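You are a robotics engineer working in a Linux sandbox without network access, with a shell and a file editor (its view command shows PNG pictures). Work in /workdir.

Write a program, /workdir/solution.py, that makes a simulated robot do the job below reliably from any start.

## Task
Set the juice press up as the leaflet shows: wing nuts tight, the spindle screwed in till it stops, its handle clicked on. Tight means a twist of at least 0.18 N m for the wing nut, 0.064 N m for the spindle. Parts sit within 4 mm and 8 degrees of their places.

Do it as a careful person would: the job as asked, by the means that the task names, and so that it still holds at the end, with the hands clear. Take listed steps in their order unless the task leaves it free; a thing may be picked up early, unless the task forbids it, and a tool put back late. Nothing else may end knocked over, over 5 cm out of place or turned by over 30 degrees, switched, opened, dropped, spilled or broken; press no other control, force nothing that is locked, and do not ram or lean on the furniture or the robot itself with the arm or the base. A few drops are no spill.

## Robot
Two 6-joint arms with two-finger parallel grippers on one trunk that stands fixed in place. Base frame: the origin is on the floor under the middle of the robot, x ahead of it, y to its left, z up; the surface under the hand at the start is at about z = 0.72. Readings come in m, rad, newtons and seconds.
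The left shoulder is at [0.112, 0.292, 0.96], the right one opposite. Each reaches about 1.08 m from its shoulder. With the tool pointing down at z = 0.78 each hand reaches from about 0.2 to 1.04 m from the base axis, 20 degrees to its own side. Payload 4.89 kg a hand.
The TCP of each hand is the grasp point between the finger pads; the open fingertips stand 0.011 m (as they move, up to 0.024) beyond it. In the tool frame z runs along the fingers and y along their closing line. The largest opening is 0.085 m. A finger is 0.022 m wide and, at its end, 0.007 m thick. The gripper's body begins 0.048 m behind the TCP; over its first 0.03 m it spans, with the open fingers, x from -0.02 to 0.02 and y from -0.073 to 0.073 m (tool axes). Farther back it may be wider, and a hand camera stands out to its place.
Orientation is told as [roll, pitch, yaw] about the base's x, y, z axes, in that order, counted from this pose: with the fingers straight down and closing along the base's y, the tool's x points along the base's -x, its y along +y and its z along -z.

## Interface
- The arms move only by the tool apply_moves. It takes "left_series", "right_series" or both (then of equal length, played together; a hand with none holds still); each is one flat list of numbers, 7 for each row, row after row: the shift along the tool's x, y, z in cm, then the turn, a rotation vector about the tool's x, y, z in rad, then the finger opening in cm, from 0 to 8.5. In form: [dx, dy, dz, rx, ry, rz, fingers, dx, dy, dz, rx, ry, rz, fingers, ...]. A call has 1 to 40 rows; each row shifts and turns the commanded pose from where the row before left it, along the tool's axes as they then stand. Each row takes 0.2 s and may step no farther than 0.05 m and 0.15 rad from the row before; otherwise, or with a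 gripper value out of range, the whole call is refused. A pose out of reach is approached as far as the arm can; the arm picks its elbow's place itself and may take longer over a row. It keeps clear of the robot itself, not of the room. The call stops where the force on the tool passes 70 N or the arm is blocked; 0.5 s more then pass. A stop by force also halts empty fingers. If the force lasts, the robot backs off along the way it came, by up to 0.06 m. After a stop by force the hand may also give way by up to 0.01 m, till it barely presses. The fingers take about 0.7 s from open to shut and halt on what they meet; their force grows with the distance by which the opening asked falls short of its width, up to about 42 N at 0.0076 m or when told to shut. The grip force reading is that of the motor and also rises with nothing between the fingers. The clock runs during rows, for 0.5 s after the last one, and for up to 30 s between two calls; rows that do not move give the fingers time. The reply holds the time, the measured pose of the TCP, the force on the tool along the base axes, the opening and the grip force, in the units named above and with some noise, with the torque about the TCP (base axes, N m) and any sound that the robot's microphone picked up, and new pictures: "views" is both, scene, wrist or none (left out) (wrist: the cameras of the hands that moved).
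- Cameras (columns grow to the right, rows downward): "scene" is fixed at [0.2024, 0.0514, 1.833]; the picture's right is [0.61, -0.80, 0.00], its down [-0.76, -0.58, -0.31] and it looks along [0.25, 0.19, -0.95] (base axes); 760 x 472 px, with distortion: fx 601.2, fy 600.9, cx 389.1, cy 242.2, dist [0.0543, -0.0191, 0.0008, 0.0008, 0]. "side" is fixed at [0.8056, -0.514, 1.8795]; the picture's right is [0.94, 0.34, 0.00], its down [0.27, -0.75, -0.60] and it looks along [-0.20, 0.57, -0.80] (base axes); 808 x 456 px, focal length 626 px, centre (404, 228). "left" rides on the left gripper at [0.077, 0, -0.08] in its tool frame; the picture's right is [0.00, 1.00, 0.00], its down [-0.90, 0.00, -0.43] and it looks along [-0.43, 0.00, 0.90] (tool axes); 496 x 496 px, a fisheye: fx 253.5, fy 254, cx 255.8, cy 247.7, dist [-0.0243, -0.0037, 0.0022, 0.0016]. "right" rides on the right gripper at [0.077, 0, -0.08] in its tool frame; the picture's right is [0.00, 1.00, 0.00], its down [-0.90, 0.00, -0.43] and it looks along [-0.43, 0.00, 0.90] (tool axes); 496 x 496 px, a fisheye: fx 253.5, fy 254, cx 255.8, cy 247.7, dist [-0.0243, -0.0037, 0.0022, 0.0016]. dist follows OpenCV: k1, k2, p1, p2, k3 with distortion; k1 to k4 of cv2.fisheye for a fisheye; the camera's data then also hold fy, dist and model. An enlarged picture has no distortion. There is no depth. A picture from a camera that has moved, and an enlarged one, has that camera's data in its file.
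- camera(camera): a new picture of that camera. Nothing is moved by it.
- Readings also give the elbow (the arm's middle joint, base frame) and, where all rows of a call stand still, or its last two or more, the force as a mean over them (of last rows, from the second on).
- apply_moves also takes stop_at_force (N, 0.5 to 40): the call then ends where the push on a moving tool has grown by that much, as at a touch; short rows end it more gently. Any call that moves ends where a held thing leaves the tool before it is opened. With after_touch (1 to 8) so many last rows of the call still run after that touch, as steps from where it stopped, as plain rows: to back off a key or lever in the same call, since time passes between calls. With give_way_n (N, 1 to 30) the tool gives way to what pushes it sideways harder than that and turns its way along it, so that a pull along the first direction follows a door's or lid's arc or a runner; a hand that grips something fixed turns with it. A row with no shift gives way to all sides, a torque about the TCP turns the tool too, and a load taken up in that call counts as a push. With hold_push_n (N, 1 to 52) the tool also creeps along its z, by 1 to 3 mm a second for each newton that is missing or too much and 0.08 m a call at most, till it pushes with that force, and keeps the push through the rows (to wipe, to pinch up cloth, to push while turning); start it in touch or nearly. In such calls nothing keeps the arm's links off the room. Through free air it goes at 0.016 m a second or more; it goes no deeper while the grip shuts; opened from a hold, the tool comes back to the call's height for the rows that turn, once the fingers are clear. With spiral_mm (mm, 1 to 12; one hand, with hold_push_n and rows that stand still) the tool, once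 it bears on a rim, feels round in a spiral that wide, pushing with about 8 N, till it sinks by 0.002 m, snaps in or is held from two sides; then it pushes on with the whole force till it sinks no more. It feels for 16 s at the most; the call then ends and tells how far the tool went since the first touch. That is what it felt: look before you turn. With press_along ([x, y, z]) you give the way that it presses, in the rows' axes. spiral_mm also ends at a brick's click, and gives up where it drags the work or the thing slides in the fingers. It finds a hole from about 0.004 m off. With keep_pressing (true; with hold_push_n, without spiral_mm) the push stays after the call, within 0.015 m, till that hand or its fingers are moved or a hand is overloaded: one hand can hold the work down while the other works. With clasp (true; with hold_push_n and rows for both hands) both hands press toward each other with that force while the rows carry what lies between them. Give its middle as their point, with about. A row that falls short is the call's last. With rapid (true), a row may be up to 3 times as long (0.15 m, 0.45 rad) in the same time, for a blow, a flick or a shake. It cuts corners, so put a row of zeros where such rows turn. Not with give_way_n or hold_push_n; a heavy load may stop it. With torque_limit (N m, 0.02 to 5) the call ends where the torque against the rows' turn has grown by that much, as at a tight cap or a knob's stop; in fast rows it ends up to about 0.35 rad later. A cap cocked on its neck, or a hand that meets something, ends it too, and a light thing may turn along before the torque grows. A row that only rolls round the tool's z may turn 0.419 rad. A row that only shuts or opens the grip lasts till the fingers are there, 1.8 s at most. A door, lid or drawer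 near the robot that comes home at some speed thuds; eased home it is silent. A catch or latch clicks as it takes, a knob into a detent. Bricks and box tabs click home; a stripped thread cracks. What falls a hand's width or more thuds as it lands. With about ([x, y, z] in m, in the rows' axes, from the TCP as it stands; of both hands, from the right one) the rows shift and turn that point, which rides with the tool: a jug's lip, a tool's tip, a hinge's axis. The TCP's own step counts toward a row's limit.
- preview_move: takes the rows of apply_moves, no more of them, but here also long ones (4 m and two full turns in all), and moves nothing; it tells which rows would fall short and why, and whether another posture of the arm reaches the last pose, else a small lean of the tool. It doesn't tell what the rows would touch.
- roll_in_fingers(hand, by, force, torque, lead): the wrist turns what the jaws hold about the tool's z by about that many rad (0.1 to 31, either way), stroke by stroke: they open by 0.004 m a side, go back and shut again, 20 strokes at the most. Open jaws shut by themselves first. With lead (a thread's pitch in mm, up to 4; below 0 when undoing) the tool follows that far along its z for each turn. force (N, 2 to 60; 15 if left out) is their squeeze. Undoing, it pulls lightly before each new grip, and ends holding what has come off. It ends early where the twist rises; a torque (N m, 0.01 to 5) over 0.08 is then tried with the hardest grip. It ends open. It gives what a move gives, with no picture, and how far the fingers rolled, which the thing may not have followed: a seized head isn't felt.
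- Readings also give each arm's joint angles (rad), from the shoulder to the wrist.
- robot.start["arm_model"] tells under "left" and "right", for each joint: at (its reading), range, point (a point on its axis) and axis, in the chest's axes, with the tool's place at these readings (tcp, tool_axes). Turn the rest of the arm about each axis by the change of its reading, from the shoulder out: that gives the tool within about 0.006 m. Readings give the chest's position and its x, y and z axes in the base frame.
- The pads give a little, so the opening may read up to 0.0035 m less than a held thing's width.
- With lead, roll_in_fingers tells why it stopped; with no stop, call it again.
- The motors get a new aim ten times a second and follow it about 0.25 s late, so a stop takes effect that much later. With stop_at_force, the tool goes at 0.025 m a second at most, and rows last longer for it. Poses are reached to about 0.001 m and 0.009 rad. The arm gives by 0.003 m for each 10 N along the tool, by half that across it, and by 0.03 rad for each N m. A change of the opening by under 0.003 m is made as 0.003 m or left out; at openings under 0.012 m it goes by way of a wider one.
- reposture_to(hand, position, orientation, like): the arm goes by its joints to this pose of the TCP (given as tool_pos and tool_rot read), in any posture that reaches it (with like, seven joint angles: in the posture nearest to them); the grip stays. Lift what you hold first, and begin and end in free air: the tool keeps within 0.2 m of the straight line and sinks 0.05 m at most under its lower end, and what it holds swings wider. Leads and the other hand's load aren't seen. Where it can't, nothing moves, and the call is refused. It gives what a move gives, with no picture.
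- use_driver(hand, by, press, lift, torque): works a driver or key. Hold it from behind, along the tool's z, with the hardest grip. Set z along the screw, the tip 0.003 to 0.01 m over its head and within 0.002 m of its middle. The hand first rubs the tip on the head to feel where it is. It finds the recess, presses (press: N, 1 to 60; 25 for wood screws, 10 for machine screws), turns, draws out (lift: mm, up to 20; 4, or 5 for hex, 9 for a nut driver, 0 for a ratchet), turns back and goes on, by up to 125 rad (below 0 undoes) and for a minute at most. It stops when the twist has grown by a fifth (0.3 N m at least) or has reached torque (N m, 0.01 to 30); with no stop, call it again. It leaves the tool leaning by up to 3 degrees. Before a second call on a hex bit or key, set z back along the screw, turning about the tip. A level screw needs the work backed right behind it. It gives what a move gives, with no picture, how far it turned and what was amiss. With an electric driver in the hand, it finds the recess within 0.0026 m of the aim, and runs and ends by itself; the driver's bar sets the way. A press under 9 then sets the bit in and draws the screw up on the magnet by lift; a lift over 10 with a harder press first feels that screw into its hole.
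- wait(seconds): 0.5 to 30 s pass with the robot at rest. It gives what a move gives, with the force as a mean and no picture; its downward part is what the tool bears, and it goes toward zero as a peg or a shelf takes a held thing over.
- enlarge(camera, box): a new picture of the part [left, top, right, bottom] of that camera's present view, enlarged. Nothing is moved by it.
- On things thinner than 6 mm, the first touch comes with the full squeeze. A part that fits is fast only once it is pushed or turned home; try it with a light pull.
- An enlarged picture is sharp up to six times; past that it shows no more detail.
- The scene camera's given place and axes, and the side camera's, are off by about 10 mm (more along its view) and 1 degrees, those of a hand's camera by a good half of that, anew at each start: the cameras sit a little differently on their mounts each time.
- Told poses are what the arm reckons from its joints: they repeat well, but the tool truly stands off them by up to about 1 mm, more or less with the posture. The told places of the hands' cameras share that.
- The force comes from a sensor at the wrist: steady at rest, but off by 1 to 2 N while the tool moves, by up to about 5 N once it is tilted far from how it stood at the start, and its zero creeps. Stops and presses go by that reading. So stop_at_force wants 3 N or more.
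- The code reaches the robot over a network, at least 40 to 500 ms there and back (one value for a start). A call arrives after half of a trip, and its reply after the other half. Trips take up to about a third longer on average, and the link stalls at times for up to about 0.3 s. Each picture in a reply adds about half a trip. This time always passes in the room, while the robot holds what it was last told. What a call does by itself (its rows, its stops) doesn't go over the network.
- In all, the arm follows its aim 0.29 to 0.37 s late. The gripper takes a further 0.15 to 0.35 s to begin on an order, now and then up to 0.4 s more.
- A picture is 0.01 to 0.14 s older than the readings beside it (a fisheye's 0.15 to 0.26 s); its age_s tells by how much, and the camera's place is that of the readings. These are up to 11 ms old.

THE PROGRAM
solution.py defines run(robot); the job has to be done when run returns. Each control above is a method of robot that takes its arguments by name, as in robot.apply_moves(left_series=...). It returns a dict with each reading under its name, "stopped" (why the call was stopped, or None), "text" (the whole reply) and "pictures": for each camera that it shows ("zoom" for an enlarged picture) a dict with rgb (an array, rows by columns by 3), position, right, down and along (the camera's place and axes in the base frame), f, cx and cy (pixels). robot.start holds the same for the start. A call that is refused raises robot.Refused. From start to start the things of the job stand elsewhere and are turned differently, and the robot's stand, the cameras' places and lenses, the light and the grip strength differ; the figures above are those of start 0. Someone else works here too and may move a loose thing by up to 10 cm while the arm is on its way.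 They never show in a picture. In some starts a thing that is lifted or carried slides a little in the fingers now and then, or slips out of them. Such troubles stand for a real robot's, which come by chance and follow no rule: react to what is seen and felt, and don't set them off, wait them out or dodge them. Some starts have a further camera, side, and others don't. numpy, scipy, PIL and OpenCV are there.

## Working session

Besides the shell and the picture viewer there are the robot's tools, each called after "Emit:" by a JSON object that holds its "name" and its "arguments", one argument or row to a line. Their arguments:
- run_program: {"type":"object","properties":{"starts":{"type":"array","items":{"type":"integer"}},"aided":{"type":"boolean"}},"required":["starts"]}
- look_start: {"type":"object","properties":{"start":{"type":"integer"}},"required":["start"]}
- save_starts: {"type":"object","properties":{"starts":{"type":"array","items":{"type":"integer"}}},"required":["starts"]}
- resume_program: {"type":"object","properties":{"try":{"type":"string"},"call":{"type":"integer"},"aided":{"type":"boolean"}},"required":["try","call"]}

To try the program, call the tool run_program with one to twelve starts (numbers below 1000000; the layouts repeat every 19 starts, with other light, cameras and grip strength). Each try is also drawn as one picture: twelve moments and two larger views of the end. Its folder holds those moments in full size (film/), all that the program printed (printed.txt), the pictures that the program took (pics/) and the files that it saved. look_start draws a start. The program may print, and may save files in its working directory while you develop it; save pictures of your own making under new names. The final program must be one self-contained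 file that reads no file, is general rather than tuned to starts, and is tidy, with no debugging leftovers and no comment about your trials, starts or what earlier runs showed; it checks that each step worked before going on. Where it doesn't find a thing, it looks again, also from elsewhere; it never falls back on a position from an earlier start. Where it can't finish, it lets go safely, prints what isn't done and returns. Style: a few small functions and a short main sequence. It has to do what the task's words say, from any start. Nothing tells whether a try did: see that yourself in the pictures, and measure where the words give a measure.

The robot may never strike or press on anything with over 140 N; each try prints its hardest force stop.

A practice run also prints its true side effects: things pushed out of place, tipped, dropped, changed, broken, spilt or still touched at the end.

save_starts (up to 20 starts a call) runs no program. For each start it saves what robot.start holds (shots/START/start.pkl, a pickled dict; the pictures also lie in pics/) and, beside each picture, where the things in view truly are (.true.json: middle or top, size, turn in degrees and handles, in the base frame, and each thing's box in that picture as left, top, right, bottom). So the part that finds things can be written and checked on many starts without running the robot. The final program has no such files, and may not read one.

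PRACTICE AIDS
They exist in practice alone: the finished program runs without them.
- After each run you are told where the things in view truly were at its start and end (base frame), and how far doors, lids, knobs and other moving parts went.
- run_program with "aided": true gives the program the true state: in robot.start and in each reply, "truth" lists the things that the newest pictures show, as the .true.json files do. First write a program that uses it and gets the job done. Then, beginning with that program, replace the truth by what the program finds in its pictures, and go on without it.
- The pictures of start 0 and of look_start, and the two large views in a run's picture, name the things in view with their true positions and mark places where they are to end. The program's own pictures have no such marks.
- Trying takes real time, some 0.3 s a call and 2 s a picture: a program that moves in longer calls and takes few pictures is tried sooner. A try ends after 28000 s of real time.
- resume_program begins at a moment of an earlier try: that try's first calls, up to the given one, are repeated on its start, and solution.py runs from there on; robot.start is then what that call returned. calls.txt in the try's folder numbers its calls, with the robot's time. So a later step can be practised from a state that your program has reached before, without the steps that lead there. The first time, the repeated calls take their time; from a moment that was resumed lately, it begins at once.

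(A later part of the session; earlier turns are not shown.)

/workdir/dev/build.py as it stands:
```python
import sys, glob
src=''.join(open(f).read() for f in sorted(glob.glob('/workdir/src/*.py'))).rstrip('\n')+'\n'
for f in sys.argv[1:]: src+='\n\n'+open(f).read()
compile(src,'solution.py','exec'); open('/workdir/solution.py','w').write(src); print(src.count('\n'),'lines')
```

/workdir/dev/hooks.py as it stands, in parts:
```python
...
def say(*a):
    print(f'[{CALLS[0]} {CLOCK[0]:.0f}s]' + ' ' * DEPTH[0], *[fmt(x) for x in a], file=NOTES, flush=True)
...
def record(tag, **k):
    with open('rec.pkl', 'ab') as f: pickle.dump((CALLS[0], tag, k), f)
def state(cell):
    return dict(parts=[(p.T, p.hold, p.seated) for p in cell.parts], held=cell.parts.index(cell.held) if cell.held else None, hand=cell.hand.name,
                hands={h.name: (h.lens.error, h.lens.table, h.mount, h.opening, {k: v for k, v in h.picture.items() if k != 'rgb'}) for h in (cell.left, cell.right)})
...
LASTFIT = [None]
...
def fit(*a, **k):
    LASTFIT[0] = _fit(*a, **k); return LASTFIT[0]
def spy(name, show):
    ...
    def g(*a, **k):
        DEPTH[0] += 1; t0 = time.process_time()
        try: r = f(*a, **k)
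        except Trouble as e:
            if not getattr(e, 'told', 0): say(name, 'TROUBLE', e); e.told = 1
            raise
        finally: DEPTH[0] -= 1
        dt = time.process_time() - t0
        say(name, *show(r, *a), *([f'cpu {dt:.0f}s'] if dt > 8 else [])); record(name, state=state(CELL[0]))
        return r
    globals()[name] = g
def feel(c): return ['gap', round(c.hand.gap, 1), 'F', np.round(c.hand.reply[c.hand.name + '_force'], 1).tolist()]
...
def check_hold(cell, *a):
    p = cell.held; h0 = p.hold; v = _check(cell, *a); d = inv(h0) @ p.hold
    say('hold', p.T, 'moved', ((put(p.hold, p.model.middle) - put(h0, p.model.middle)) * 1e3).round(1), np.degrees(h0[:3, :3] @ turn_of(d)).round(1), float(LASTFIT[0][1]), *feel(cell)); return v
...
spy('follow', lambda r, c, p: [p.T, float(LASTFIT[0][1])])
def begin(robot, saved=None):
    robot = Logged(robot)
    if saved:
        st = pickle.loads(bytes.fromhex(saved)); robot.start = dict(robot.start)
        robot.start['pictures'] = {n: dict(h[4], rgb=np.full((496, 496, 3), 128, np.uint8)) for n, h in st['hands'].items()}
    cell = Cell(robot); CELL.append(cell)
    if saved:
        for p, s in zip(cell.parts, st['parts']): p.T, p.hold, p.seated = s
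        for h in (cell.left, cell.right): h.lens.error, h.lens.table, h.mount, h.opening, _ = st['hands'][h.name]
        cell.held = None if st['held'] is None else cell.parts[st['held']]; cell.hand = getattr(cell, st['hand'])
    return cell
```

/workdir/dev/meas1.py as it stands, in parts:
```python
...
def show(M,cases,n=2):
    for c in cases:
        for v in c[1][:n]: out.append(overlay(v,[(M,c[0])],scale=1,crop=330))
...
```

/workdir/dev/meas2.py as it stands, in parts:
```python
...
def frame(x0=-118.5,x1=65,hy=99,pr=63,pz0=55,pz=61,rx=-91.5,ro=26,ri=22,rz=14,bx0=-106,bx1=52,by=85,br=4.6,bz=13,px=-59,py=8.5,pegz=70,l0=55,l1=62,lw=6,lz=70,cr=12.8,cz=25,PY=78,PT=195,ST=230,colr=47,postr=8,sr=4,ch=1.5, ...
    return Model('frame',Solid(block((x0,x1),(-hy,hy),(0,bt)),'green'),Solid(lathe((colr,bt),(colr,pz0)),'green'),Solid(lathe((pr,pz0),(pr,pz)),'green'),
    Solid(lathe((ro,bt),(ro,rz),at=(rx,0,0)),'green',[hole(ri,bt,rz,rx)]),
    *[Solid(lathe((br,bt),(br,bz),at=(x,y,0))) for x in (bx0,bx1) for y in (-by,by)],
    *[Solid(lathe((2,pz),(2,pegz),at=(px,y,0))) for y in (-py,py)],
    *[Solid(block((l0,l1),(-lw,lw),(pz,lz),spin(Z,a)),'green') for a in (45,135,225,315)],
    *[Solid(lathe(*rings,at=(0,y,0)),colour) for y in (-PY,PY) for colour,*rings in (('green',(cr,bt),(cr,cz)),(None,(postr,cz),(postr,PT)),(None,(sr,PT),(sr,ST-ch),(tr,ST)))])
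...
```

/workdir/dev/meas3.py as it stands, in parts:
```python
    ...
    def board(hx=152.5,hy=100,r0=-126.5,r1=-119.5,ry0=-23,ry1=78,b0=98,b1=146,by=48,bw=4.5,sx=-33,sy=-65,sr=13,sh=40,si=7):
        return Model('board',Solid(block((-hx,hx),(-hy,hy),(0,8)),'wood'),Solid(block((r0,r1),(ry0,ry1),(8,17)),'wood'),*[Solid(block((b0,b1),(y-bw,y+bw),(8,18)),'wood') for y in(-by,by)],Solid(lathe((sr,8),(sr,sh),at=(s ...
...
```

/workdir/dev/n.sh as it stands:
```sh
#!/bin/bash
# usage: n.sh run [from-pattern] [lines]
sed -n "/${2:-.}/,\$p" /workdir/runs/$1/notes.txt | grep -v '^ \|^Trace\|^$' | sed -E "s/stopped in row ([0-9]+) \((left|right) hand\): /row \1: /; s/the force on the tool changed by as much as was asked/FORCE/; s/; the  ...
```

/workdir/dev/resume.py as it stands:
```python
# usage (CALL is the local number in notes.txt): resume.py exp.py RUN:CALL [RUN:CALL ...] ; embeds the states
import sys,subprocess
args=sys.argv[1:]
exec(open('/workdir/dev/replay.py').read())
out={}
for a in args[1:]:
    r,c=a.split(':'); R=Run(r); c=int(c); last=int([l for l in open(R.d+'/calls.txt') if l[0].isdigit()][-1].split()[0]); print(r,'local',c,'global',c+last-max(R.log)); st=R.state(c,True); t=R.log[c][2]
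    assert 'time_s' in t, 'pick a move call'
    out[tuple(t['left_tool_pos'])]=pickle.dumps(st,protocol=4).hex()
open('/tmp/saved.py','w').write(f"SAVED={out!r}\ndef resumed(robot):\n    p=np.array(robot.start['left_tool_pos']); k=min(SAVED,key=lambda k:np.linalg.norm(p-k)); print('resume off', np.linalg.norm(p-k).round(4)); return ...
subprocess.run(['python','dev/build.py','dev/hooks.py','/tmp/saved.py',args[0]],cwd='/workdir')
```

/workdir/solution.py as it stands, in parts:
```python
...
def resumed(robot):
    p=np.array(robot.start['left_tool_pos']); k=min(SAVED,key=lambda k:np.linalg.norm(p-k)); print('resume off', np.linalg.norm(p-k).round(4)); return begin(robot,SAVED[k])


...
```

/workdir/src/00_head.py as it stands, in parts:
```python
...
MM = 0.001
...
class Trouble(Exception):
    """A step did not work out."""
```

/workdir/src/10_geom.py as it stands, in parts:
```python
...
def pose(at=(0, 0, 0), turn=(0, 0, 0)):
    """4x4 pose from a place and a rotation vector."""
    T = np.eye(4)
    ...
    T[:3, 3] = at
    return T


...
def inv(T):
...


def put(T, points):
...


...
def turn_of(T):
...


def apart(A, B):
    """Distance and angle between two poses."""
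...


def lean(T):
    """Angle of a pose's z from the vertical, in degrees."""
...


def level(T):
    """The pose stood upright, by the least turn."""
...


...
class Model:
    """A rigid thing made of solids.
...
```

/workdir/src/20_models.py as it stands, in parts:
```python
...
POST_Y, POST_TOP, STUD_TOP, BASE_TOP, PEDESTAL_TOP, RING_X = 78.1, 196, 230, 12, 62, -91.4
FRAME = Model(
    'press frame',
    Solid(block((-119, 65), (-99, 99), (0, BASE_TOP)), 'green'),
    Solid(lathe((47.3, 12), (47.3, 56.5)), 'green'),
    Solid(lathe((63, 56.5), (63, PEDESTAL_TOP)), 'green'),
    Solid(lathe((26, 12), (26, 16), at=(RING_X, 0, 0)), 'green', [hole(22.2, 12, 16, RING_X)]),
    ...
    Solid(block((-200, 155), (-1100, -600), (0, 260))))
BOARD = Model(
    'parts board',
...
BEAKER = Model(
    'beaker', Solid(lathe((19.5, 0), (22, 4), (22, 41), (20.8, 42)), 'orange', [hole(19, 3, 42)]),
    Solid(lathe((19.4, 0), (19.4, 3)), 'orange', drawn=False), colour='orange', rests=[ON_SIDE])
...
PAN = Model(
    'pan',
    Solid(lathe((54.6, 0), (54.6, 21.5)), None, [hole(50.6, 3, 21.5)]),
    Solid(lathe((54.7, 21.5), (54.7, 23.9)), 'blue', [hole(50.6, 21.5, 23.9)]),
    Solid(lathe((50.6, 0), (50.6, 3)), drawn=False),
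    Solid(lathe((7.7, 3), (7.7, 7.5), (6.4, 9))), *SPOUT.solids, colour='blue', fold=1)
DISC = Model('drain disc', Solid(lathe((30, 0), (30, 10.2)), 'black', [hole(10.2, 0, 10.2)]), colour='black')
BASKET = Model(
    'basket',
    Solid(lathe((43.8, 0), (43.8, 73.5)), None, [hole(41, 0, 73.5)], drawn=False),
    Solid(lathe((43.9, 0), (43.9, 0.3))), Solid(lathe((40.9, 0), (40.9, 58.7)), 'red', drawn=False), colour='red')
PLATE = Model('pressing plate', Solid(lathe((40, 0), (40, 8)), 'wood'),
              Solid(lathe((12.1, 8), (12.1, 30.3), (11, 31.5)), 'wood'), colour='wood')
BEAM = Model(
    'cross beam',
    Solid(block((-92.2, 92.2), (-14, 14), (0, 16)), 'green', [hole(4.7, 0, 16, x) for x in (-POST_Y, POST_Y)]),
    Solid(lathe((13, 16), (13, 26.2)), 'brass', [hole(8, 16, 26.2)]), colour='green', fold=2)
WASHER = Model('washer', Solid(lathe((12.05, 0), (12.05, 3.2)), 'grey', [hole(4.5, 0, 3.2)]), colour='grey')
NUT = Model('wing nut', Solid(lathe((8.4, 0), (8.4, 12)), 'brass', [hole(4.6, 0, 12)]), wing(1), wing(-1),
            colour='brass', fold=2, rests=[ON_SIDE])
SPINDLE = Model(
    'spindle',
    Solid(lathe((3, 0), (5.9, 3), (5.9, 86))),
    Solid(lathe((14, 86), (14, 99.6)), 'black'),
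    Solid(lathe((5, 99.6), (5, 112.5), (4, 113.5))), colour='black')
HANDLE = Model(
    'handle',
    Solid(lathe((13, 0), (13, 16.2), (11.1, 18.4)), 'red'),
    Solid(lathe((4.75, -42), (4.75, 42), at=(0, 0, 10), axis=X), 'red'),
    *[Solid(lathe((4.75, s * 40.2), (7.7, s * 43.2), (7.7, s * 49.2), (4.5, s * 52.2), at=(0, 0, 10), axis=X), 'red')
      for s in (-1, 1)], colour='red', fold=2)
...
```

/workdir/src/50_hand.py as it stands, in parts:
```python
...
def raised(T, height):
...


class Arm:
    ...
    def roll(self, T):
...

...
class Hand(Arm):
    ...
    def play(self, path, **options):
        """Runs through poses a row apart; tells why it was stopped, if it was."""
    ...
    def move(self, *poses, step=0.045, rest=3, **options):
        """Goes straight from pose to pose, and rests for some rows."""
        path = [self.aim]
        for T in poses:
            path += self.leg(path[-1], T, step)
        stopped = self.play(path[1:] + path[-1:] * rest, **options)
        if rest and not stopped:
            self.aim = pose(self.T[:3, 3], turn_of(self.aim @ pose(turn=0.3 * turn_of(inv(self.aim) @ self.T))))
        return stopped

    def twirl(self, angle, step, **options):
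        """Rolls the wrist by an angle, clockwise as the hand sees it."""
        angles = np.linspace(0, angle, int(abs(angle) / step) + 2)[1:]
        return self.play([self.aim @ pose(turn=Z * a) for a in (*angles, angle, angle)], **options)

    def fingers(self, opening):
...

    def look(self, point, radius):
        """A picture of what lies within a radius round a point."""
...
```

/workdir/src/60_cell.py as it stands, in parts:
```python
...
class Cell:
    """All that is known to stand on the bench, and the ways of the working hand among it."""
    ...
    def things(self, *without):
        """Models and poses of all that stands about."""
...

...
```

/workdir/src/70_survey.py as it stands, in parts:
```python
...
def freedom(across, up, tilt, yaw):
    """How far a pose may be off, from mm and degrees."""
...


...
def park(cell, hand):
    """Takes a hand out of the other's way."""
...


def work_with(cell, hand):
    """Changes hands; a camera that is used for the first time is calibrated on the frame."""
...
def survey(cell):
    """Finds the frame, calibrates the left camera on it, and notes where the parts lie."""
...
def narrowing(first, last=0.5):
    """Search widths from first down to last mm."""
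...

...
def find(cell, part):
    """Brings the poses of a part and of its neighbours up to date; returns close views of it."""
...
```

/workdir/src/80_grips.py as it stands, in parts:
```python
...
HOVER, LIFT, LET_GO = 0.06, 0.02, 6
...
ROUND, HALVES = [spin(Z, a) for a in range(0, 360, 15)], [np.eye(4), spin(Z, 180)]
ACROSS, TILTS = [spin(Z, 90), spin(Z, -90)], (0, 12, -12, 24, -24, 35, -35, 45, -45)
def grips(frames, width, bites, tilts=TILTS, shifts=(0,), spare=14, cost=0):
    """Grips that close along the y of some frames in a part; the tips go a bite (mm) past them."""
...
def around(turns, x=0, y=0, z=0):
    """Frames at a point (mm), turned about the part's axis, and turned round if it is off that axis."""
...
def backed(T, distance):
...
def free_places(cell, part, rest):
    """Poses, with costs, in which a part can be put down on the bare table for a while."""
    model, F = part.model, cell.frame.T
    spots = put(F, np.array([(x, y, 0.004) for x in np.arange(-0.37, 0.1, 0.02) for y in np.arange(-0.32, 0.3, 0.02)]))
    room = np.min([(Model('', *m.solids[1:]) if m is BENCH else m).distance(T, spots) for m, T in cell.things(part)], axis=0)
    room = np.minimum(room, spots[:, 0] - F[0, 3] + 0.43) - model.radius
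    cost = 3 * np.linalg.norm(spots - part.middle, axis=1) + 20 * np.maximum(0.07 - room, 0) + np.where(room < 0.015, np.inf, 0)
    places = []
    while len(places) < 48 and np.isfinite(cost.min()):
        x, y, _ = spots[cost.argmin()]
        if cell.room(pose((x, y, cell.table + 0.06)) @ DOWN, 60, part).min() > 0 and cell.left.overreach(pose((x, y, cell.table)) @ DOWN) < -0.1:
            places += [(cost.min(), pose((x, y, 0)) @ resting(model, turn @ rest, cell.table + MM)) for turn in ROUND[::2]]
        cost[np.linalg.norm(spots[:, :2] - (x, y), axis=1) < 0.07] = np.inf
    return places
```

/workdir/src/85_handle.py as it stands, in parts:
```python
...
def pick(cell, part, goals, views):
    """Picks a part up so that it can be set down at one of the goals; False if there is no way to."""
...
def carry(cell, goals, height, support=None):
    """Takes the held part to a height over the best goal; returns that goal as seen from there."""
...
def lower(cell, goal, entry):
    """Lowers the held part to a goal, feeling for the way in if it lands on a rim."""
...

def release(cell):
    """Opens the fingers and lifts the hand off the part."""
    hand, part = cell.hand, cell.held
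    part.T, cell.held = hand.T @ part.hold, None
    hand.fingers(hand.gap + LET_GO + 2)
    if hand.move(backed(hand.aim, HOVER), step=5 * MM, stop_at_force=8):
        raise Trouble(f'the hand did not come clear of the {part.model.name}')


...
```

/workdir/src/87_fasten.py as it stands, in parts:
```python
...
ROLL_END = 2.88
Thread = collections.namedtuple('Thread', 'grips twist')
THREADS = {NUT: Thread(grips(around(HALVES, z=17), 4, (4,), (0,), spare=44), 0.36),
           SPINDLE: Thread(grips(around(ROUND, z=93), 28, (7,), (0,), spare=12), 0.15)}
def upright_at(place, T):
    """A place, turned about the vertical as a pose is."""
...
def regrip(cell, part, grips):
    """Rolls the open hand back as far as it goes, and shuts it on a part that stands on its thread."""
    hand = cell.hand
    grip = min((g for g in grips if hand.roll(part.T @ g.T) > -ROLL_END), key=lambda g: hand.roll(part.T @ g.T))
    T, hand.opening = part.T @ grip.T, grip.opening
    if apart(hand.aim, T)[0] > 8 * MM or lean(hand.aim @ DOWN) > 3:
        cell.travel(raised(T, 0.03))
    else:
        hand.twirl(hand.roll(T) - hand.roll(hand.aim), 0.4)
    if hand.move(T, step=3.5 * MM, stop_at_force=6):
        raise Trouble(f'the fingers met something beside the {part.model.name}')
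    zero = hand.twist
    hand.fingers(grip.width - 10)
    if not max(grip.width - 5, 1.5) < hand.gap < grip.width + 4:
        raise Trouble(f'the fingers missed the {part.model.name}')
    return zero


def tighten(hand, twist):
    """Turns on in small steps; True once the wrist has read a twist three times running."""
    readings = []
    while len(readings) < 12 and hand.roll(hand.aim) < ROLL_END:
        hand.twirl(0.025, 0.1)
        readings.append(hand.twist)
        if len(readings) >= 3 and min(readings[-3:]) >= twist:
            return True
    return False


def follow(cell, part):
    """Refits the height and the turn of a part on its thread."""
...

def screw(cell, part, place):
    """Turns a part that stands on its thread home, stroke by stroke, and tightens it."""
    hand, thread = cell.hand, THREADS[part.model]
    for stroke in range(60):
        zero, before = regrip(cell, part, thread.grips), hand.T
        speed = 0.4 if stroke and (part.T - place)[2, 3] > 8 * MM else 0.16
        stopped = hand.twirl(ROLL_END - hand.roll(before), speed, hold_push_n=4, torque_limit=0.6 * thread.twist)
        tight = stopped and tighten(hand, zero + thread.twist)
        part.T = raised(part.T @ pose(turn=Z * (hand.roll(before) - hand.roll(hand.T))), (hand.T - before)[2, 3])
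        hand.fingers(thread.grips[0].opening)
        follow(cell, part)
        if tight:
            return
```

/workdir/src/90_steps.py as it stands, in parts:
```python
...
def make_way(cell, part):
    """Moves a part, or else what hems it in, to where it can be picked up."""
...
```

```bash
cd /workdir && W=200 dev/n.sh 015_start0 | grep -v "None \[\]"; grep -A12 Traceback runs/015_start0/notes.txt
```

```text
[20 760s]  search wing nut <-12.2,-330.3,17.2 l92.0 y1>
[20 760s] find wing nut <-12.2,-330.3,17.2 l92.0 y1> 0.7
[22 764s] approach Grip(w37.6 c0.5 tilt72) <-12.4,-330.5,17.0 l90.4 y1> 0.823 lean 20
[26 773s] close_on gap 38.1 F [0.1,-0.4,-1.3] off [0.5,0.1,-0.5]
[28 776s] hold <-12.6,-329.9,36.5 l89.7 y2> moved [-0.6,-0.0,-0.0] [0.5,0.7,-0.7] 0.735 gap 38.1 F [-0.2,0.5,-1.5]
[30 784s]  hold <-2.1,-78.2,244.3 l0.7 y-104> moved [0.3,-0.8,0.4] [0.8,-0.5,0.1] 0.692 gap 38.1 F [-0.5,-0.7,-1.8]
[30 784s] carry <1.1,-79.1,221.7 l0.0 y-105> 0.549 lean 71
[32 789s]    ! {stop_at_force: 8} row 8: FORCE[] F [-0.4,-0.4,-1.0] M [0.17,0.14,-0.03]
[32 789s] lower <0.5,-78.8,221.1 l0.2 y-105> gap 38.1 F [-0.4,-0.4,-1.0]
[34 795s] release gap 46.4 F [0.0,-0.2,-1.6]
[35 795s] after True <-0.1,-79.0,220.7 l2.2 y-104>
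[38 806s] regrip <0.3,-77.8,257.5 l179.7 y-104> -1.53 gap 4.0 F [-1.3,0.8,0.6] tw 0.03 0.02
[41 815s] follow <0.0,-78.1,221.6 l0.0 y4> 0.693
[44 822s] regrip <-0.6,-78.4,257.0 l179.9 y-176> -0.27 gap 4.0 F [0.1,0.4,1.7] tw 0.01 0.01
[47 830s] follow <0.0,-78.1,220.9 l0.0 y-176> 0.679
[50 838s] regrip <-0.4,-78.5,256.2 l179.8 y-176> -0.26 gap 4.0 F [0.6,-0.7,-1.4] tw 0.01 0.02
[53 846s] follow <0.0,-78.1,220.4 l0.0 y4> 0.684
[56 853s] regrip <0.7,-78.1,255.3 l179.7 y-176> -0.27 gap 4.0 F [-0.2,-0.8,-0.2] tw 0.01 0.01
[59 861s] follow <0.0,-78.1,219.7 l0.0 y-175> 0.695
[62 868s] regrip <-0.3,-78.5,254.7 l179.8 y-175> -0.28 gap 4.0 F [0.7,-1.2,-0.7] tw 0.01 0.0
[65 876s] follow <0.0,-78.1,219.2 l0.0 y5> 0.672
[68 883s] regrip <0.4,-78.4,254.6 l179.9 y-175> -0.28 gap 4.0 F [0.9,0.5,-0.5] tw 0.02 0.01
[71 891s] follow <0.0,-78.1,218.6 l0.0 y-176> 0.656
[74 899s] regrip <0.7,-78.5,253.7 l179.8 y-176> -0.26 gap 4.0 F [2.2,-2.6,-1.2] tw 0.02 0.02
[77 906s] follow <0.0,-78.1,218.0 l0.0 y4> 0.649
[80 914s] regrip <-0.6,-78.5,253.2 l179.7 y-176> -0.26 gap 4.0 F [-0.4,0.6,0.9] tw 0.02 0.01
[83 921s] follow <0.0,-78.1,217.3 l0.0 y-176> 0.651
[86 929s] regrip <-0.1,-78.3,252.7 l179.6 y-176> -0.26 gap 4.0 F [0.0,-2.0,0.9] tw 0.03 0.01
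[89 939s] follow <0.0,-78.1,216.8 l0.0 y4> 0.679
[92 946s] regrip <-0.3,-78.4,252.6 l179.7 y-175> -0.28 gap 4.0 F [0.4,-0.4,1.9] tw 0.03 0.05
[95 954s] follow <0.0,-78.1,216.3 l0.0 y-177> 0.671
[98 961s] regrip <-0.1,-78.4,252.7 l179.8 y-177> -0.25 gap 4.0 F [0.8,0.3,2.1] tw 0.03 0.02
[101 972s] follow <0.0,-78.1,215.8 l0.0 y4> 0.647
[104 979s] regrip <-0.1,-78.6,250.8 l179.9 y-176> -0.26 gap 7.2 F [0.8,-0.4,-0.6] tw 0.03 0.03
[105 980s]   ! {hold_push_n: 4,torque_limit: 0.216} row 2: the torque grew by the amount asked[] F [-0.6,0.5,3.7] M [-0.08,0.01,-0.01]
[117 999s] tighten False 0.39 0.06 0.06
[119 1001s] follow <0.0,-78.1,215.4 l0.0 y-15> 0.731
[122 1008s] regrip <-0.0,-78.4,250.5 l179.9 y166> 0.05 gap 7.2 F [1.4,-1.0,1.3] tw 0.02 0.03
[123 1009s]   ! {hold_push_n: 4,torque_limit: 0.216} row 2: the torque grew by the amount asked[] F [0.8,0.3,2.6] M [-0.08,0.15,-0.23]
[135 1028s] tighten False 0.38 0.08 0.38
[137 1030s] follow <0.0,-78.1,215.2 l0.0 y-33> 0.731
[140 1037s] regrip <-0.3,-78.2,250.6 l179.9 y-32> -2.78 gap 7.2 F [0.1,-0.4,-1.2] tw 0.03 0.03
[141 1041s]   ! {hold_push_n: 4,torque_limit: 0.216} row 10: the torque grew by the amount asked[] F [0.8,0.6,-0.6] M [-0.06,0.12,-0.16]
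[153 1060s] tighten False 0.39 0.36 -1.03
[155 1062s] follow <0.0,-78.1,214.8 l0.0 y-131> 0.744
[158 1068s] regrip <-0.3,-78.5,252.5 l180.0 y-131> -1.06 gap 4.0 F [0.8,0.5,0.9] tw 0.03 -0.07
[159 1069s]   ! {hold_push_n: 4,torque_limit: 0.216} row 2: the torque grew by the amount asked[] F [1.0,-0.2,0.1] M [0.1,0.1,-0.4]
[163 1075s] tighten True 0.39 0.51 -0.96
[165 1077s] follow <0.0,-78.1,214.7 l0.0 y-135> 0.715
[170 1085s] find spindle <-40.0,-305.0,8.2 l0.0 y-4> 0.64
[172 1088s] approach Grip(w28 c0.0 tilt0) <-40.2,-304.9,8.4 l0.0 y-6> 0.686 lean 0
[176 1098s] close_on gap 27.5 F [1.2,0.7,-0.6] off [-0.6,0.1,0.5]
[178 1101s] hold <-40.1,-304.2,47.3 l0.5 y-6> moved [-0.6,0.5,-0.1] [0.4,-0.3,-0.1] 0.722 gap 27.5 F [1.0,1.1,-2.2]
[180 1107s]  hold <1.4,-0.7,237.4 l0.2 y-60> moved [-0.2,-0.1,-0.0] [0.0,-0.0,-0.1] 0.703 gap 27.5 F [0.2,0.2,-2.2]
[180 1107s] carry <0.7,0.0,224.0 l0.0 y-60> 0.611 lean 0
[183 1114s] down <1.1,0.1,193.3 l0.2 y-60> gap 27.5 F [1.1,0.9,-1.8] [-0.14,0.16,0.05]
[185 1114s] hold <1.2,-0.2,193.2 l0.4 y-60> moved [0.2,-0.3,0.0] [-0.0,-0.3,0.0] 0.753 gap 27.5 F [1.1,0.9,-1.8]
[187 1121s] release gap 35.2 F [0.7,0.5,-1.8]
[188 1121s] after True <0.8,-0.8,173.0 l0.5 y-59>
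```

```bash
cd /workdir && export OMP_NUM_THREADS=1 OPENBLAS_NUM_THREADS=1
python - <<'EOF'
s=open('/workdir/src/50_hand.py').read()
s=s.replace("""        if rest and not stopped:
            self.aim = pose(self.T[:3, 3], turn_of(self.aim @ pose(turn=0.3 * turn_of(inv(self.aim) @ self.T))))
        return stopped
""","""        if rest and not stopped:
            self.settle()
        return stopped

    def settle(self):
        \"\"\"Takes where the free hand has come to rest as its aim, so that the next move makes up for the lag.\"\"\"
        self.aim = pose(self.T[:3, 3], turn_of(self.aim @ pose(turn=0.3 * turn_of(inv(self.aim) @ self.T))))
""")
open('/workdir/src/50_hand.py','w').write(s)
s=open('/workdir/src/87_fasten.py').read()
s=s.replace("""hand.roll(hand.aim), 0.4)
""","""hand.roll(hand.aim), 0.4)
        hand.settle()
""").replace("around(HALVES, z=17), 4, (4,)","around(HALVES, z=19), 4, (4,)")
open('/workdir/src/87_fasten.py','w').write(s)
EOF
cat > dev/exp9.py <<'EOF'
def snap(cell, tag, point, r):
    v = cell.hand.look(point, r); cv2.imwrite(f'{tag}.png', v.rgb[..., ::-1]); return v
def tq(cell): return np.round(cell.hand.reply['left_ft_torque'], 3).tolist()
def run(robot):
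    cell = resumed(robot)
    try:
        hand = cell.hand; hand.opening = 40
        part = cell.parts[8]; part.T = pose((*put(cell.frame.T, np.array([0.6, -0.2, 0]) * MM)[:2], cell.table + 0.1715))
        thread = THREADS[SPINDLE]
        for stroke in range(14):
            zero, before = regrip(cell, part, thread.grips), hand.T
            stopped = hand.twirl(ROLL_END - hand.roll(before), 0.16, hold_push_n=4, torque_limit=0.07)
            say('turned', round(hand.roll(hand.T) - hand.roll(before), 2), hand.T, *feel(cell), tq(cell))
            if stopped:
                A = hand.T
                for i in range(25):
                    hand.twirl(0.04, 0.1)
                    say(' more', round(hand.roll(hand.T) - hand.roll(A), 3), hand.T, *feel(cell), tq(cell))
                    if hand.twist > 0.35 or hand.roll(hand.T) > 2.9: break
                if hand.twist > 0.2: break
            part.T = raised(part.T, (hand.T - before)[2, 3])
            hand.fingers(40)
            follow(cell, part)
        hand.fingers(40)
        hand.move(raised(hand.aim, 0.04))
        snap(cell, 'top', put(part.T, 0.105 * Z), 0.025)
        hand.move(hand.aim)
    except Exception:
        say(traceback.format_exc()); print('failed')
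EOF
python dev/resume.py dev/exp9.py 015_start0:189
```

```text
1497 lines
015_start0 local 189 global 490
```

Emit:
{"name": "resume_program", "arguments": {
  "try": "015_start0",
  "call": 490
}}

```text
start 0: the program ran to its end; ended at 1141 s after 3 calls; force stops 0; side effects: none; picture: runs/016_start0/film.png
truly, at the start (base frame, m): juice beaker middle [0.422, 0.456, 0.741], turned -54.0 degrees; juice pan middle [0.624, 0.44, 0.732], turned 19.0 degrees; drain disc middle [0.379, 0.183, 0.725], turned -52.0 degrees; press basket middle [0.324, 0.316, 0.757], turned 106.0 degrees; pressing plate middle [0.552, 0.585, 0.736], turned -8.0 degrees; cross beam middle [0.69, 0.022, 0.751], turned -90.0 degrees; washer middle [0.445, 0.082, 0.738], turned -90.0 degrees; washer middle [0.445, 0.017, 0.738], turned -90.0 degrees; wing nut middle [0.68, 0.162, 0.728], turned 125.0 degrees; wing nut middle [0.563, -0.079, 0.736], turned 1.0 degrees; spindle middle [0.535, -0.043, 0.784], turned -90.0 degrees; press handle middle [0.678, 0.264, 0.729], turned 69.0 degrees; mill seal middle [0.61, -0.14, 0.76], turned -13.0 degrees; cone sieve middle [0.52, -0.164, 0.76], turned 89.0 degrees; parts board middle [0.568, 0.022, 0.74], turned -90.0 degrees; brass collar middle [0.595, -0.195, 0.76], turned -124.0 degrees
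truly, at the end (base frame, m): juice beaker middle [0.483, 0.262, 0.753], turned -129.0 degrees; juice pan middle [0.562, 0.262, 0.794], turned -89.0 degrees; press basket middle [0.575, 0.262, 0.828], turned 92.0 degrees; pressing plate middle [0.574, 0.263, 0.865], turned -67.0 degrees; cross beam middle [0.576, 0.262, 0.928], turned 90.0 degrees; washer middle [0.574, 0.184, 0.932], turned -180.0 degrees; washer middle [0.574, 0.341, 0.932], turned 14.0 degrees; wing nut middle [0.575, 0.34, 0.944], turned 51.0 degrees; wing nut middle [0.575, 0.184, 0.944], turned -167.0 degrees; spindle middle [0.535, -0.043, 0.784], turned -90.0 degrees; press handle middle [0.678, 0.264, 0.729], turned 69.0 degrees; leaflet middle [0.834, 0.252, 0.853], turned -90.0 degrees; parts board middle [0.568, 0.022, 0.74], turned -90.0 degrees
resume off 0.0643
failed
```

```bash
cd /workdir && W=200 dev/n.sh 016_start0 | grep -v "None \[\]"; grep -A12 Traceback runs/016_start0/notes.txt
```

```text
[3 1141s]  regrip TROUBLE the fingers missed the spindle
[3 1141s] Traceback (most recent call last):
<run_path>.Trouble: the fingers missed the spindle
[3 1141s] Traceback (most recent call last):
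  File "solution.py", line 1479, in run
    zero, before = regrip(cell, part, thread.grips), hand.T
                   ~~~~~~^^^^^^^^^^^^^^^^^^^^^^^^^^
  File "solution.py", line 1424, in g
    try: r = f(*a, **k)
             ~^^^^^^^^^
  File "solution.py", line 1281, in regrip
    raise Trouble(f'the fingers missed the {part.model.name}')
<run_path>.Trouble: the fingers missed the spindle
```

```bash
cd /workdir && export OMP_NUM_THREADS=1 OPENBLAS_NUM_THREADS=1
cat src/40_find.py; sed -n 60,158p src/30_view.py
```

```text
# ---------------------------------------------------------------- searching by colour

def outline_mask(size, pixels):
    mask = np.zeros(size[::-1], np.uint8)
    hull = cv2.convexHull(np.round(np.clip(pixels, -3000, 3000) * 8).astype(np.int32))
    return cv2.fillConvexPoly(mask, hull, 1, shift=3) > 0


def free_pixels(view, things, colour):
    """1 where neither the hand nor a known thing of this colour shows in the view."""
    taken = np.zeros(view.size[::-1], np.uint8)
    solids = [(s, T) for model, T in things for s in model.solids if s.colour == colour]
    for solid, T in solids + [(s, T) for model, T in view.cover for s in model.solids]:
        corners = put(T, solid.corners)
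        if ((corners - view.eye) @ view.told[:3, 2]).min() > 0.01:
            taken |= outline_mask(view.size, view.project(corners))
    return 1 - cv2.dilate(taken, np.ones((3, 3), np.uint8)).astype(np.float32)


class Grid:
    """A level square raster over the table."""

    def __init__(self, middle, half, step):
        line = np.arange(-int(half / step), int(half / step) + 1) * step
        self.xy = np.stack(np.meshgrid(middle[0] + line, middle[1] + line), -1)

    def spread(self, function, z):
        """A smooth function of points, over the raster at height z."""
        sparse = np.c_[cv2.resize(self.xy, (64, 64)).reshape(-1, 2), np.full(64 * 64, z)]
        return cv2.resize(function(sparse).reshape(64, 64, -1), self.xy.shape[:2])

    def gather(self, layers, z):
        """Weighted mean of (view, map, weight) layers, laid on the plane at height z."""
        total, count = 0.035, 0.1
        for view, image, weight in layers:
            pixels = self.spread(view.project, z)
            weight = sample(weight, pixels) * view.shows(pixels)
            total, count = total + sample(image, pixels) * weight, count + weight
        return (total / count).astype(np.float32)


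def template(model, T, step):
    """The model's colour as seen from above: +1 in all on it, -0.7 in all round it; its height."""
    half = int((model.radius + 8 * MM) / step)
    size, middle = (2 * half + 1,) * 2, put(T, model.middle)[:2]
    own, height = np.zeros(size, bool), np.zeros(size)
    for solid in sorted(model.solids, key=lambda s: put(T, s.corners)[:, 2].max()):
        mask = outline_mask(size, (put(T, solid.corners)[:, :2] - middle) / step + half)
        for bore in solid.bore_corners if abs(T[2, 2]) > 0.9 else ():
            mask &= ~outline_mask(size, (put(T, bore)[:, :2] - middle) / step + half)
        own[mask] = solid.colour == model.colour
        height[mask] = (put(T, solid.corners)[:, 2].max() * 2 + put(T, solid.middle)[2]) / 3
    band = np.ones((2 * int(np.ceil(5 * MM / step)) + 1,) * 2, np.uint8)
    ring = (cv2.dilate(own.astype(np.uint8), band) > 0) & ~own
    return (own / own.sum() - 0.7 * ring / ring.sum()).astype(np.float32), np.median(height[own])


def resting(model, rest, floor):
    """The pose in which the model lies in this turn with its middle over the origin."""
    x, y, _ = put(rest, model.middle)
    return pose((-x, -y, floor - put(rest, model.corners)[:, 2].min())) @ rest


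def candidates(model, rest, views, middle, half, floors, known=(), room=None):
    """Poses in which the model's outline from above matches its colour in the views, best first.

    room, if given, tells for points how far they are from where nothing can lie.
    """
    step = np.clip(model.radius / 18, 1.4 * MM, 4 * MM)
    grid, poses = Grid(middle, half + model.radius, step), []
    layers = [(v, v.colour(model.colour), free_pixels(v, known, model.colour)) for v in views]
    best, which = np.full(grid.xy.shape[:2], -1.0), np.zeros(grid.xy.shape[:2], int)
    sweep = 360 if abs(rest[2, 2]) < 0.99 else 360 // model.fold if model.fold and model is not PAN else 1
    for floor in floors:
        T = resting(model, rest, floor)
        image = grid.gather(layers, template(model, T, step)[1])
        for turn in range(0, sweep, 12):
            match = cv2.filter2D(image, -1, template(model, spin(Z, turn) @ T, step)[0]) - 0.5 * (floor - floors[0])
            which[match > best], best = len(poses), np.maximum(best, match)
            poses.append(spin(Z, turn) @ T)
    if room:
        best[grid.spread(room, floors[0] + 12 * MM) < 0] = -1
    least = max(0.6 * best.max(), 0.15)
    for _ in range(4):
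        i = np.unravel_index(best.argmax(), best.shape)
        if best[i] >= least:
            yield pose((*grid.xy[i], 0)) @ poses[which[i]]
        best[np.linalg.norm(grid.xy - grid.xy[i], axis=2) < min(model.radius * 1.5, 0.06)] = -1


        """The picture with even noise in light and dark, blurred for a search step of 2**octave."""
        if octave not in self.maps:
            tones = np.sqrt(self.rgb.astype(np.float32) / self.lens.table + 0.02)
            tones = 1.8 * tones - 0.8 * tones.mean(2, keepdims=True)
            self.maps[octave] = cv2.GaussianBlur(tones, (0, 0), 0.7 * 2 ** octave)
        return self.maps[octave]


def sample(image, pixels):
    return cv2.remap(image, pixels.astype(np.float32), None, cv2.INTER_LINEAR,
                     borderMode=cv2.BORDER_REPLICATE)


class Trace:
    """A model's visible edge samples in one view, and the picture's edges across each of them."""

    def __init__(self, model, T, view, reach, others):
        index, outline = model.seen_edges(T, view.eye, [*others, *view.cover])
        pixels = view.project(put(T, model.edges[index, :3]))
        keep = view.shows(pixels, 4)
        self.view, self.edges, self.pixels = view, model.edges[index[keep]], pixels[keep]
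        if not keep.any():
            return
        points, outline, owner = put(T, self.edges[:, :3]), outline[keep], model.owner[index[keep]]
        along = view.project(points + self.edges[:, 3:6] @ T[:3, :3].T * MM) - self.pixels
        scale = view.data['f'] / np.linalg.norm(points - view.eye, axis=1).mean()
        self.weight = np.sqrt(np.linalg.norm(along, axis=1) * self.edges[:, 13] / MM).clip(0, 5)
        self.weight *= np.where(outline, 1, 0.6)
        along = unit(along)
        across = along[:, ::-1] * [1, -1]
        out = view.project(points + (self.edges[:, 6:9] + self.edges[:, 9:12]) @ T[:3, :3].T * MM)
        self.across = across * np.where(((out - self.pixels) * across).sum(1) < 0, -1, 1)[:, None]
        self.spread = max(reach * scale, 0.9)
        octave = int(np.clip(np.round(np.log2(self.spread / 4)), 0, 3))
        steps = np.arange(-14, 15) * 2.0 ** octave
        line = self.pixels[:, None] + self.across[:, None] * steps[:, None]
        left, mid, right = (sample(view.tones(octave), line + along[:, None] * s * 1.5 * 2 ** octave)
                            for s in (-1, 0, 1))
        rise = np.linalg.norm(np.gradient(left + mid + right, axis=1), axis=2) / 3
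        rise = np.maximum(rise - np.linalg.norm(right - left, axis=2) / 3, 0)
        before, here, after = rise[:, :-2], rise[:, 1:-1], rise[:, 2:]
        shift = np.clip((after - before) / (2 * (2 * here - before - after) + 1e-9), -0.5, 0.5)
        self.offsets = steps[1:-1] + shift * 2 ** octave
        self.strength = ((here >= before) & (here > after)) * here ** 2 / (here ** 2 + 0.03 ** 2)
        for i, solid in enumerate(model.solids):
            rows = outline & (owner == i)
            if solid.colour in COLOURS and rows.any():
                inside = sample(view.colour(solid.colour), line[rows, 1:-1] - self.across[rows, None] * 2.5 * 2 ** octave)
                self.strength[rows] *= 0.25 + 0.75 * inside

    def shifts(self, T):
        return ((self.view.project(put(T, self.edges[:, :3])) - self.pixels) * self.across).sum(1)

    def match(self, T):
        """For each sample: how far the best edge lies from it, and how well that edge supports it."""
        gaps = self.offsets - self.shifts(T)[:, None]
        support = self.strength * np.exp(-0.5 * (gaps / self.spread) ** 2)
        best = np.arange(len(gaps)), support.argmax(1)
        return gaps[best], support[best]


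def nudge(model, T, step):
    """T shifted and turned, along the base axes, about the model's middle."""
    middle = put(T, model.middle)
    return pose(middle + step[:3], step[3:]) @ pose(-middle) @ T


def fit(model, T, views, freedom, reaches, others=(), lens=None):
    """Moves a model onto its edges in the views; returns the pose and a score from 0 to 1.

    freedom is how far the pose may be off (3 shifts, 3 turns) and reaches are the search widths,
    coarse to fine. If a lens is given, its mounting error is solved for as well.
    """
    spread = np.r_[freedom, [8 * MM] * 3 + [0.015] * 3 if lens else []] + 1e-7
    state, score = np.r_[np.zeros(6), np.r_[lens.error[:3, 3], turn_of(lens.error)] if lens else []], 0

    def placed(state):
        if lens:
            lens.error = pose(state[6:9], state[9:])
        return nudge(model, T, state[:6])

    for reach in reaches:
        traces = [Trace(model, placed(state), view, reach, others) for view in views]
        traces = [t for t in traces if len(t.edges)]
        if sum(len(t.edges) for t in traces) < 12:
            return placed(state), 0
        slopes = np.array([np.concatenate([t.shifts(at) / t.spread for at in [placed(state + step)] for t in traces])
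                           for step in np.eye(len(state)) * 1e-5]).T / 1e-5
        for _ in range(4):
            at = placed(state)
            gaps, support = np.hstack([np.divide(t.match(at), [[t.spread], [1]]) for t in traces])
            weight = np.concatenate([t.weight for t in traces])
            pull = slopes.T * support * weight / 4
            state = state + np.linalg.solve(pull @ slopes + np.diag(spread ** -2.0),
                                            pull @ gaps - state / spread ** 2)
        score = support @ weight / weight.sum()
    return placed(state), score
```

```bash
cd /workdir && export OMP_NUM_THREADS=1 OPENBLAS_NUM_THREADS=1 && python - <<'EOF'
s=open('src/87_fasten.py').read()
s=s[:s.index('def screw(')]+'''def screw(cell, part, place):
    """Turns a part that stands on its thread home, stroke by stroke, and tightens it."""
    hand, thread = cell.hand, THREADS[part.model]
    for stroke in range(24):
        zero, before = regrip(cell, part, thread.grips), hand.T
        speed = 0.32 if stroke and (part.T - place)[2, 3] > 4 * MM else 0.16
        stopped = hand.twirl(ROLL_END - hand.roll(before), speed, hold_push_n=4, torque_limit=0.6 * thread.twist)
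        tight = stopped and tighten(hand, zero + thread.twist)
        if tight and (part.T - place + hand.T - before)[2, 3] > 3.5 * MM:
            hand.twirl(-ROLL_END - hand.roll(hand.aim), 0.16)
            tight = False
        part.T = raised(part.T @ pose(turn=Z * (hand.roll(before) - hand.roll(hand.T))), (hand.T - before)[2, 3])
        hand.fingers(thread.grips[0].opening)
        follow(cell, part)
        if tight:
            return withdraw(cell)
    raise Trouble(f'the {part.model.name} does not get tight')


def click_on(cell, place):
    """Presses the held handle onto the spindle, and tries it with a light pull."""
    hand, part = cell.hand, cell.held
    for i in range(30):
        hand.play([raised(hand.aim, -0.7 * MM)] * 3)
        say('press', hand.T @ part.hold, *feel(cell), [l for l in hand.reply['text'].splitlines() if not l.startswith(('left', 'right', 'chest', 'time'))])
        if hand.reply['left_force'][2] > 40: break
    check_hold(cell, put(hand.T @ part.hold, part.model.middle), part.model.radius + 0.012)
    hand.move(raised(hand.T, 0))
    hand.move(raised(hand.aim, 0.005), step=1 * MM, stop_at_force=5)
    say('pull', hand.T @ part.hold, *feel(cell))
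'''
s=s.replace("min(readings[-3:]) >= twist","np.median(readings[-3:]) >= twist").replace("True once the wrist has read a twist three times running","True once the wrist keeps reading a twist")
open('src/87_fasten.py','w').write(s)

s=open('src/85_handle.py').read()
s=s[:s.index('def release(')]+'''def withdraw(cell):
    if cell.hand.move(backed(cell.hand.aim, HOVER), step=5 * MM, stop_at_force=8):
        raise Trouble('the hand did not come clear')


def release(cell):
    """Opens the fingers and lifts the hand off the part."""
    hand, part = cell.hand, cell.held
    part.T, cell.held = hand.T @ part.hold, None
    hand.fingers(hand.gap + LET_GO + 2)
    withdraw(cell)


def put_down(cell, places):
    entry = SOCKET_DEPTH if cell.held.model is SPINDLE else 0
    lower(cell, carry(cell, places, entry + LIFT), entry)
    release(cell)


def back_off(cell):
    """Lifts the hand after a mishap; it keeps what it still holds."""
    hand, part = cell.hand, cell.held
    if not part:
        hand.fingers(max(hand.opening, hand.gap + LET_GO))
    hand.move(backed(hand.aim, 0.04), step=5 * MM, stop_at_force=15)
    if part:
        check_hold(cell, put(hand.T @ part.hold, part.model.middle), part.model.radius + 0.02)


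def let_go(cell):
    """Puts down what the hand holds, in a free place."""
    if cell.held:
        put_down(cell, [place for rest in cell.held.model.rests for place in free_places(cell, cell.held, rest)])
'''
open('src/85_handle.py','w').write(s)

s=open('src/80_grips.py').read()
s=s.replace("""    model, F = part.model, cell.frame.T
""","""    model, F = part.model, cell.frame.T
    if model is SPINDLE:
        return [(0, cell.board.T @ pose(SOCKET) @ turn) for turn in ROUND if cell.board.T is not None]
""").replace("in which a part can be put down on the bare table for a while","in which a part can be put down for a while: on the bare table, or in its socket")
open('src/80_grips.py','w').write(s)
s=open('src/20_models.py').read()
s=s.replace("BOARD = Model(","SOCKET, SOCKET_DEPTH = np.array([-32.8, -64.8, 8]) * MM, 33 * MM\nBOARD = Model(")
open('src/20_models.py','w').write(s)

s=open('src/90_steps.py').read()
s=s[:s.index('Step = ')]+'''# A part ends at a place (mm) on the axis of another, in one of some turns. It enters a guide of some
# depth on the way there, and is let go a rise above the place, to drop or to be fastened from there.
Step = collections.namedtuple('Step', 'model on at turns entry rise', defaults=[0])
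STEPS = [Step(BEAKER, FRAME, (RING_X, 0, BASE_TOP), ROUND, 4 * MM),
         Step(PAN, FRAME, (0, 0, PEDESTAL_TOP), ROUND[:1], 9 * MM),
         Step(DISC, PAN, (0, 0, 66), ROUND, 20 * MM),
         Step(BASKET, PAN, (0, 0, 71.3), ROUND, 15 * MM),
         Step(PLATE, BASKET, (0, 0, 129.6), ROUND, 16 * MM),
         Step(BEAM, FRAME, (0, 0, POST_TOP), ACROSS, 34 * MM),
         *[Step(WASHER, FRAME, (0, y, 211.8), ROUND, 16 * MM, 2.2 * MM) for y in (POST_Y, -POST_Y)],
         *[Step(NUT, FRAME, (0, y, 214.8), ROUND, 8 * MM, 7 * MM) for y in (POST_Y, -POST_Y)],
         Step(SPINDLE, BEAM, (0, 0, 161), ROUND, 51 * MM, 10.5 * MM),
         Step(HANDLE, SPINDLE, (0, 0, 261), ACROSS, 7 * MM, 7 * MM)]


def place_of(cell, step):
    """The part on which a step's part sits, and the pose in which it belongs there."""
    x, y, z = np.array(step.at) * MM
    support = next(part for part in cell.parts if part.model is step.on)
    return support, pose((*put(support.T, np.array([x, y, 0]))[:2], cell.table + z), turn_of(cell.frame.T))


def in_place(T, place, step):
    x, y, z = (T - place)[:3, 3]
    return (np.hypot(x, y) < 2.8 * MM and -3 * MM < z < step.rise + 3 * MM and lean(T) < 6.5
            and min(apart(level(T), place @ turn)[1] for turn in step.turns) < 0.14)


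def fetch(cell, part, place, step, goals):
    """Picks a step's part up, clearing the way if need be; False if it stands in its place already."""
    for _ in range(5):
        work_with(cell, cell.left)
        views = find(cell, part)
        if part.model is not HANDLE and in_place(part.T, place, step):
            return False
        if pick(cell, part, goals, views):
            return True
        make_way(cell, part)
    raise Trouble(f'the {part.model.name} cannot be picked up')


def confirm(cell, part, place, step):
    """Checks by eye that a part that was let go sits in its place."""
    view = cell.hand.look(part.middle, part.model.radius + 0.012)
    part.T, score = fit(part.model, part.T, [view], freedom(1, 1.5, 1, 3), narrowing(2.5), cell.things(part)[1:])
    if score < 0.45 or not in_place(part.T, place, step):
        find(cell, part)
    if not in_place(part.T, place, step):
        raise Trouble(f'the {part.model.name} does not sit in its place')


def fit_on(cell, part, step):
    """One attempt at a step, from wherever its part is."""
    support, place = place_of(cell, step)
    goals = [(0, raised(place, step.rise) @ turn) for turn in step.turns]
    if cell.held or fetch(cell, part, place, step, goals):
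        lower(cell, carry(cell, goals, step.entry + 14 * MM, support), step.entry)
        if part.model is HANDLE:
            click_on(cell, place)
        release(cell)
        confirm(cell, part, place, step)
    if part.model in THREADS:
        part.T = upright_at(raised(place, (part.T - place)[2, 3]), part.T)
        screw(cell, part, place)
    part.T, part.seated = upright_at(pose((*part.T[:2, 3], place[2, 3])), part.T), True


def do(cell, step):
    """Does a step of the leaflet, with new attempts after mishaps."""
    part = min((p for p in cell.parts if p.model is step.model and not p.seated), key=lambda p: p.T is None)
    for attempt in range(7):
        try:
            if attempt:
                back_off(cell)
            if attempt % 2 == 0 or cell.held is not part:
                let_go(cell)
            return fit_on(cell, part, step)
        except (Trouble, cell.hand.robot.Refused) as trouble:
            print(f'{part.model.name}, attempt {attempt + 1}: {trouble}')
    raise Trouble(f'the {part.model.name} could not be fitted')


def clear_hands(cell):
    """Lets go of whatever is held and takes the working hand away."""
    try:
        let_go(cell)
        if cell.frame.T is not None:
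            park(cell, cell.hand)
    except Trouble as trouble:
        print(f'The hand is not clear: {trouble}.')


def run(robot):
    cell, undone = Cell(robot), list(STEPS)
    try:
        survey(cell)
        while undone:
            do(cell, undone[0])
            del undone[0]
        print('The juice press is set up.')
    except (Trouble, robot.Refused) as trouble:
        print(f'Stopped: {trouble}. Not fitted:', ', '.join(step.model.name for step in undone))
    clear_hands(cell)
'''
open('src/90_steps.py','w').write(s)
s=open('dev/hooks.py').read()
s=s.replace("def begin(","""spy('confirm', lambda r, c, p, *a: [p, p.T, float(LASTFIT[0][1])])
spy('do', lambda r, c, st: ['DONE', st.model.name])
spy('fit_on', lambda r, *a: [])
spy('let_go', lambda r, *a: [])
def begin(""")
s=s.replace("        say(name, *show(r, *a)","        if name not in ('fit_on', 'let_go'): say(name, *show(r, *a)",1).replace("else [])); record(name, state=state(CELL[0]))","else []))\n        record(name, state=state(CELL[0]))")
open('dev/hooks.py','w').write(s)
EOF
cat > dev/full.py <<'EOF'
_run, _Cell = run, Cell
def run(robot):
    global Cell
    cell = begin(robot); Cell = lambda r: cell
    try: _run(cell.hand.robot)
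    except Exception:
        say(traceback.format_exc()); print('CRASH')
    say('end cpu', time.process_time())
EOF
grep -n "if name not in ('fit_on'" -A2 dev/hooks.py; python dev/build.py dev/hooks.py dev/full.py; python -c "import solution"; rm -f notes.txt
```

```text
54:        if name not in ('fit_on', 'let_go'): say(name, *show(r, *a), *([f'cpu {dt:.0f}s'] if dt > 8 else []))
55-        record(name, state=state(CELL[0]))
56-        return r
1576 lines
```

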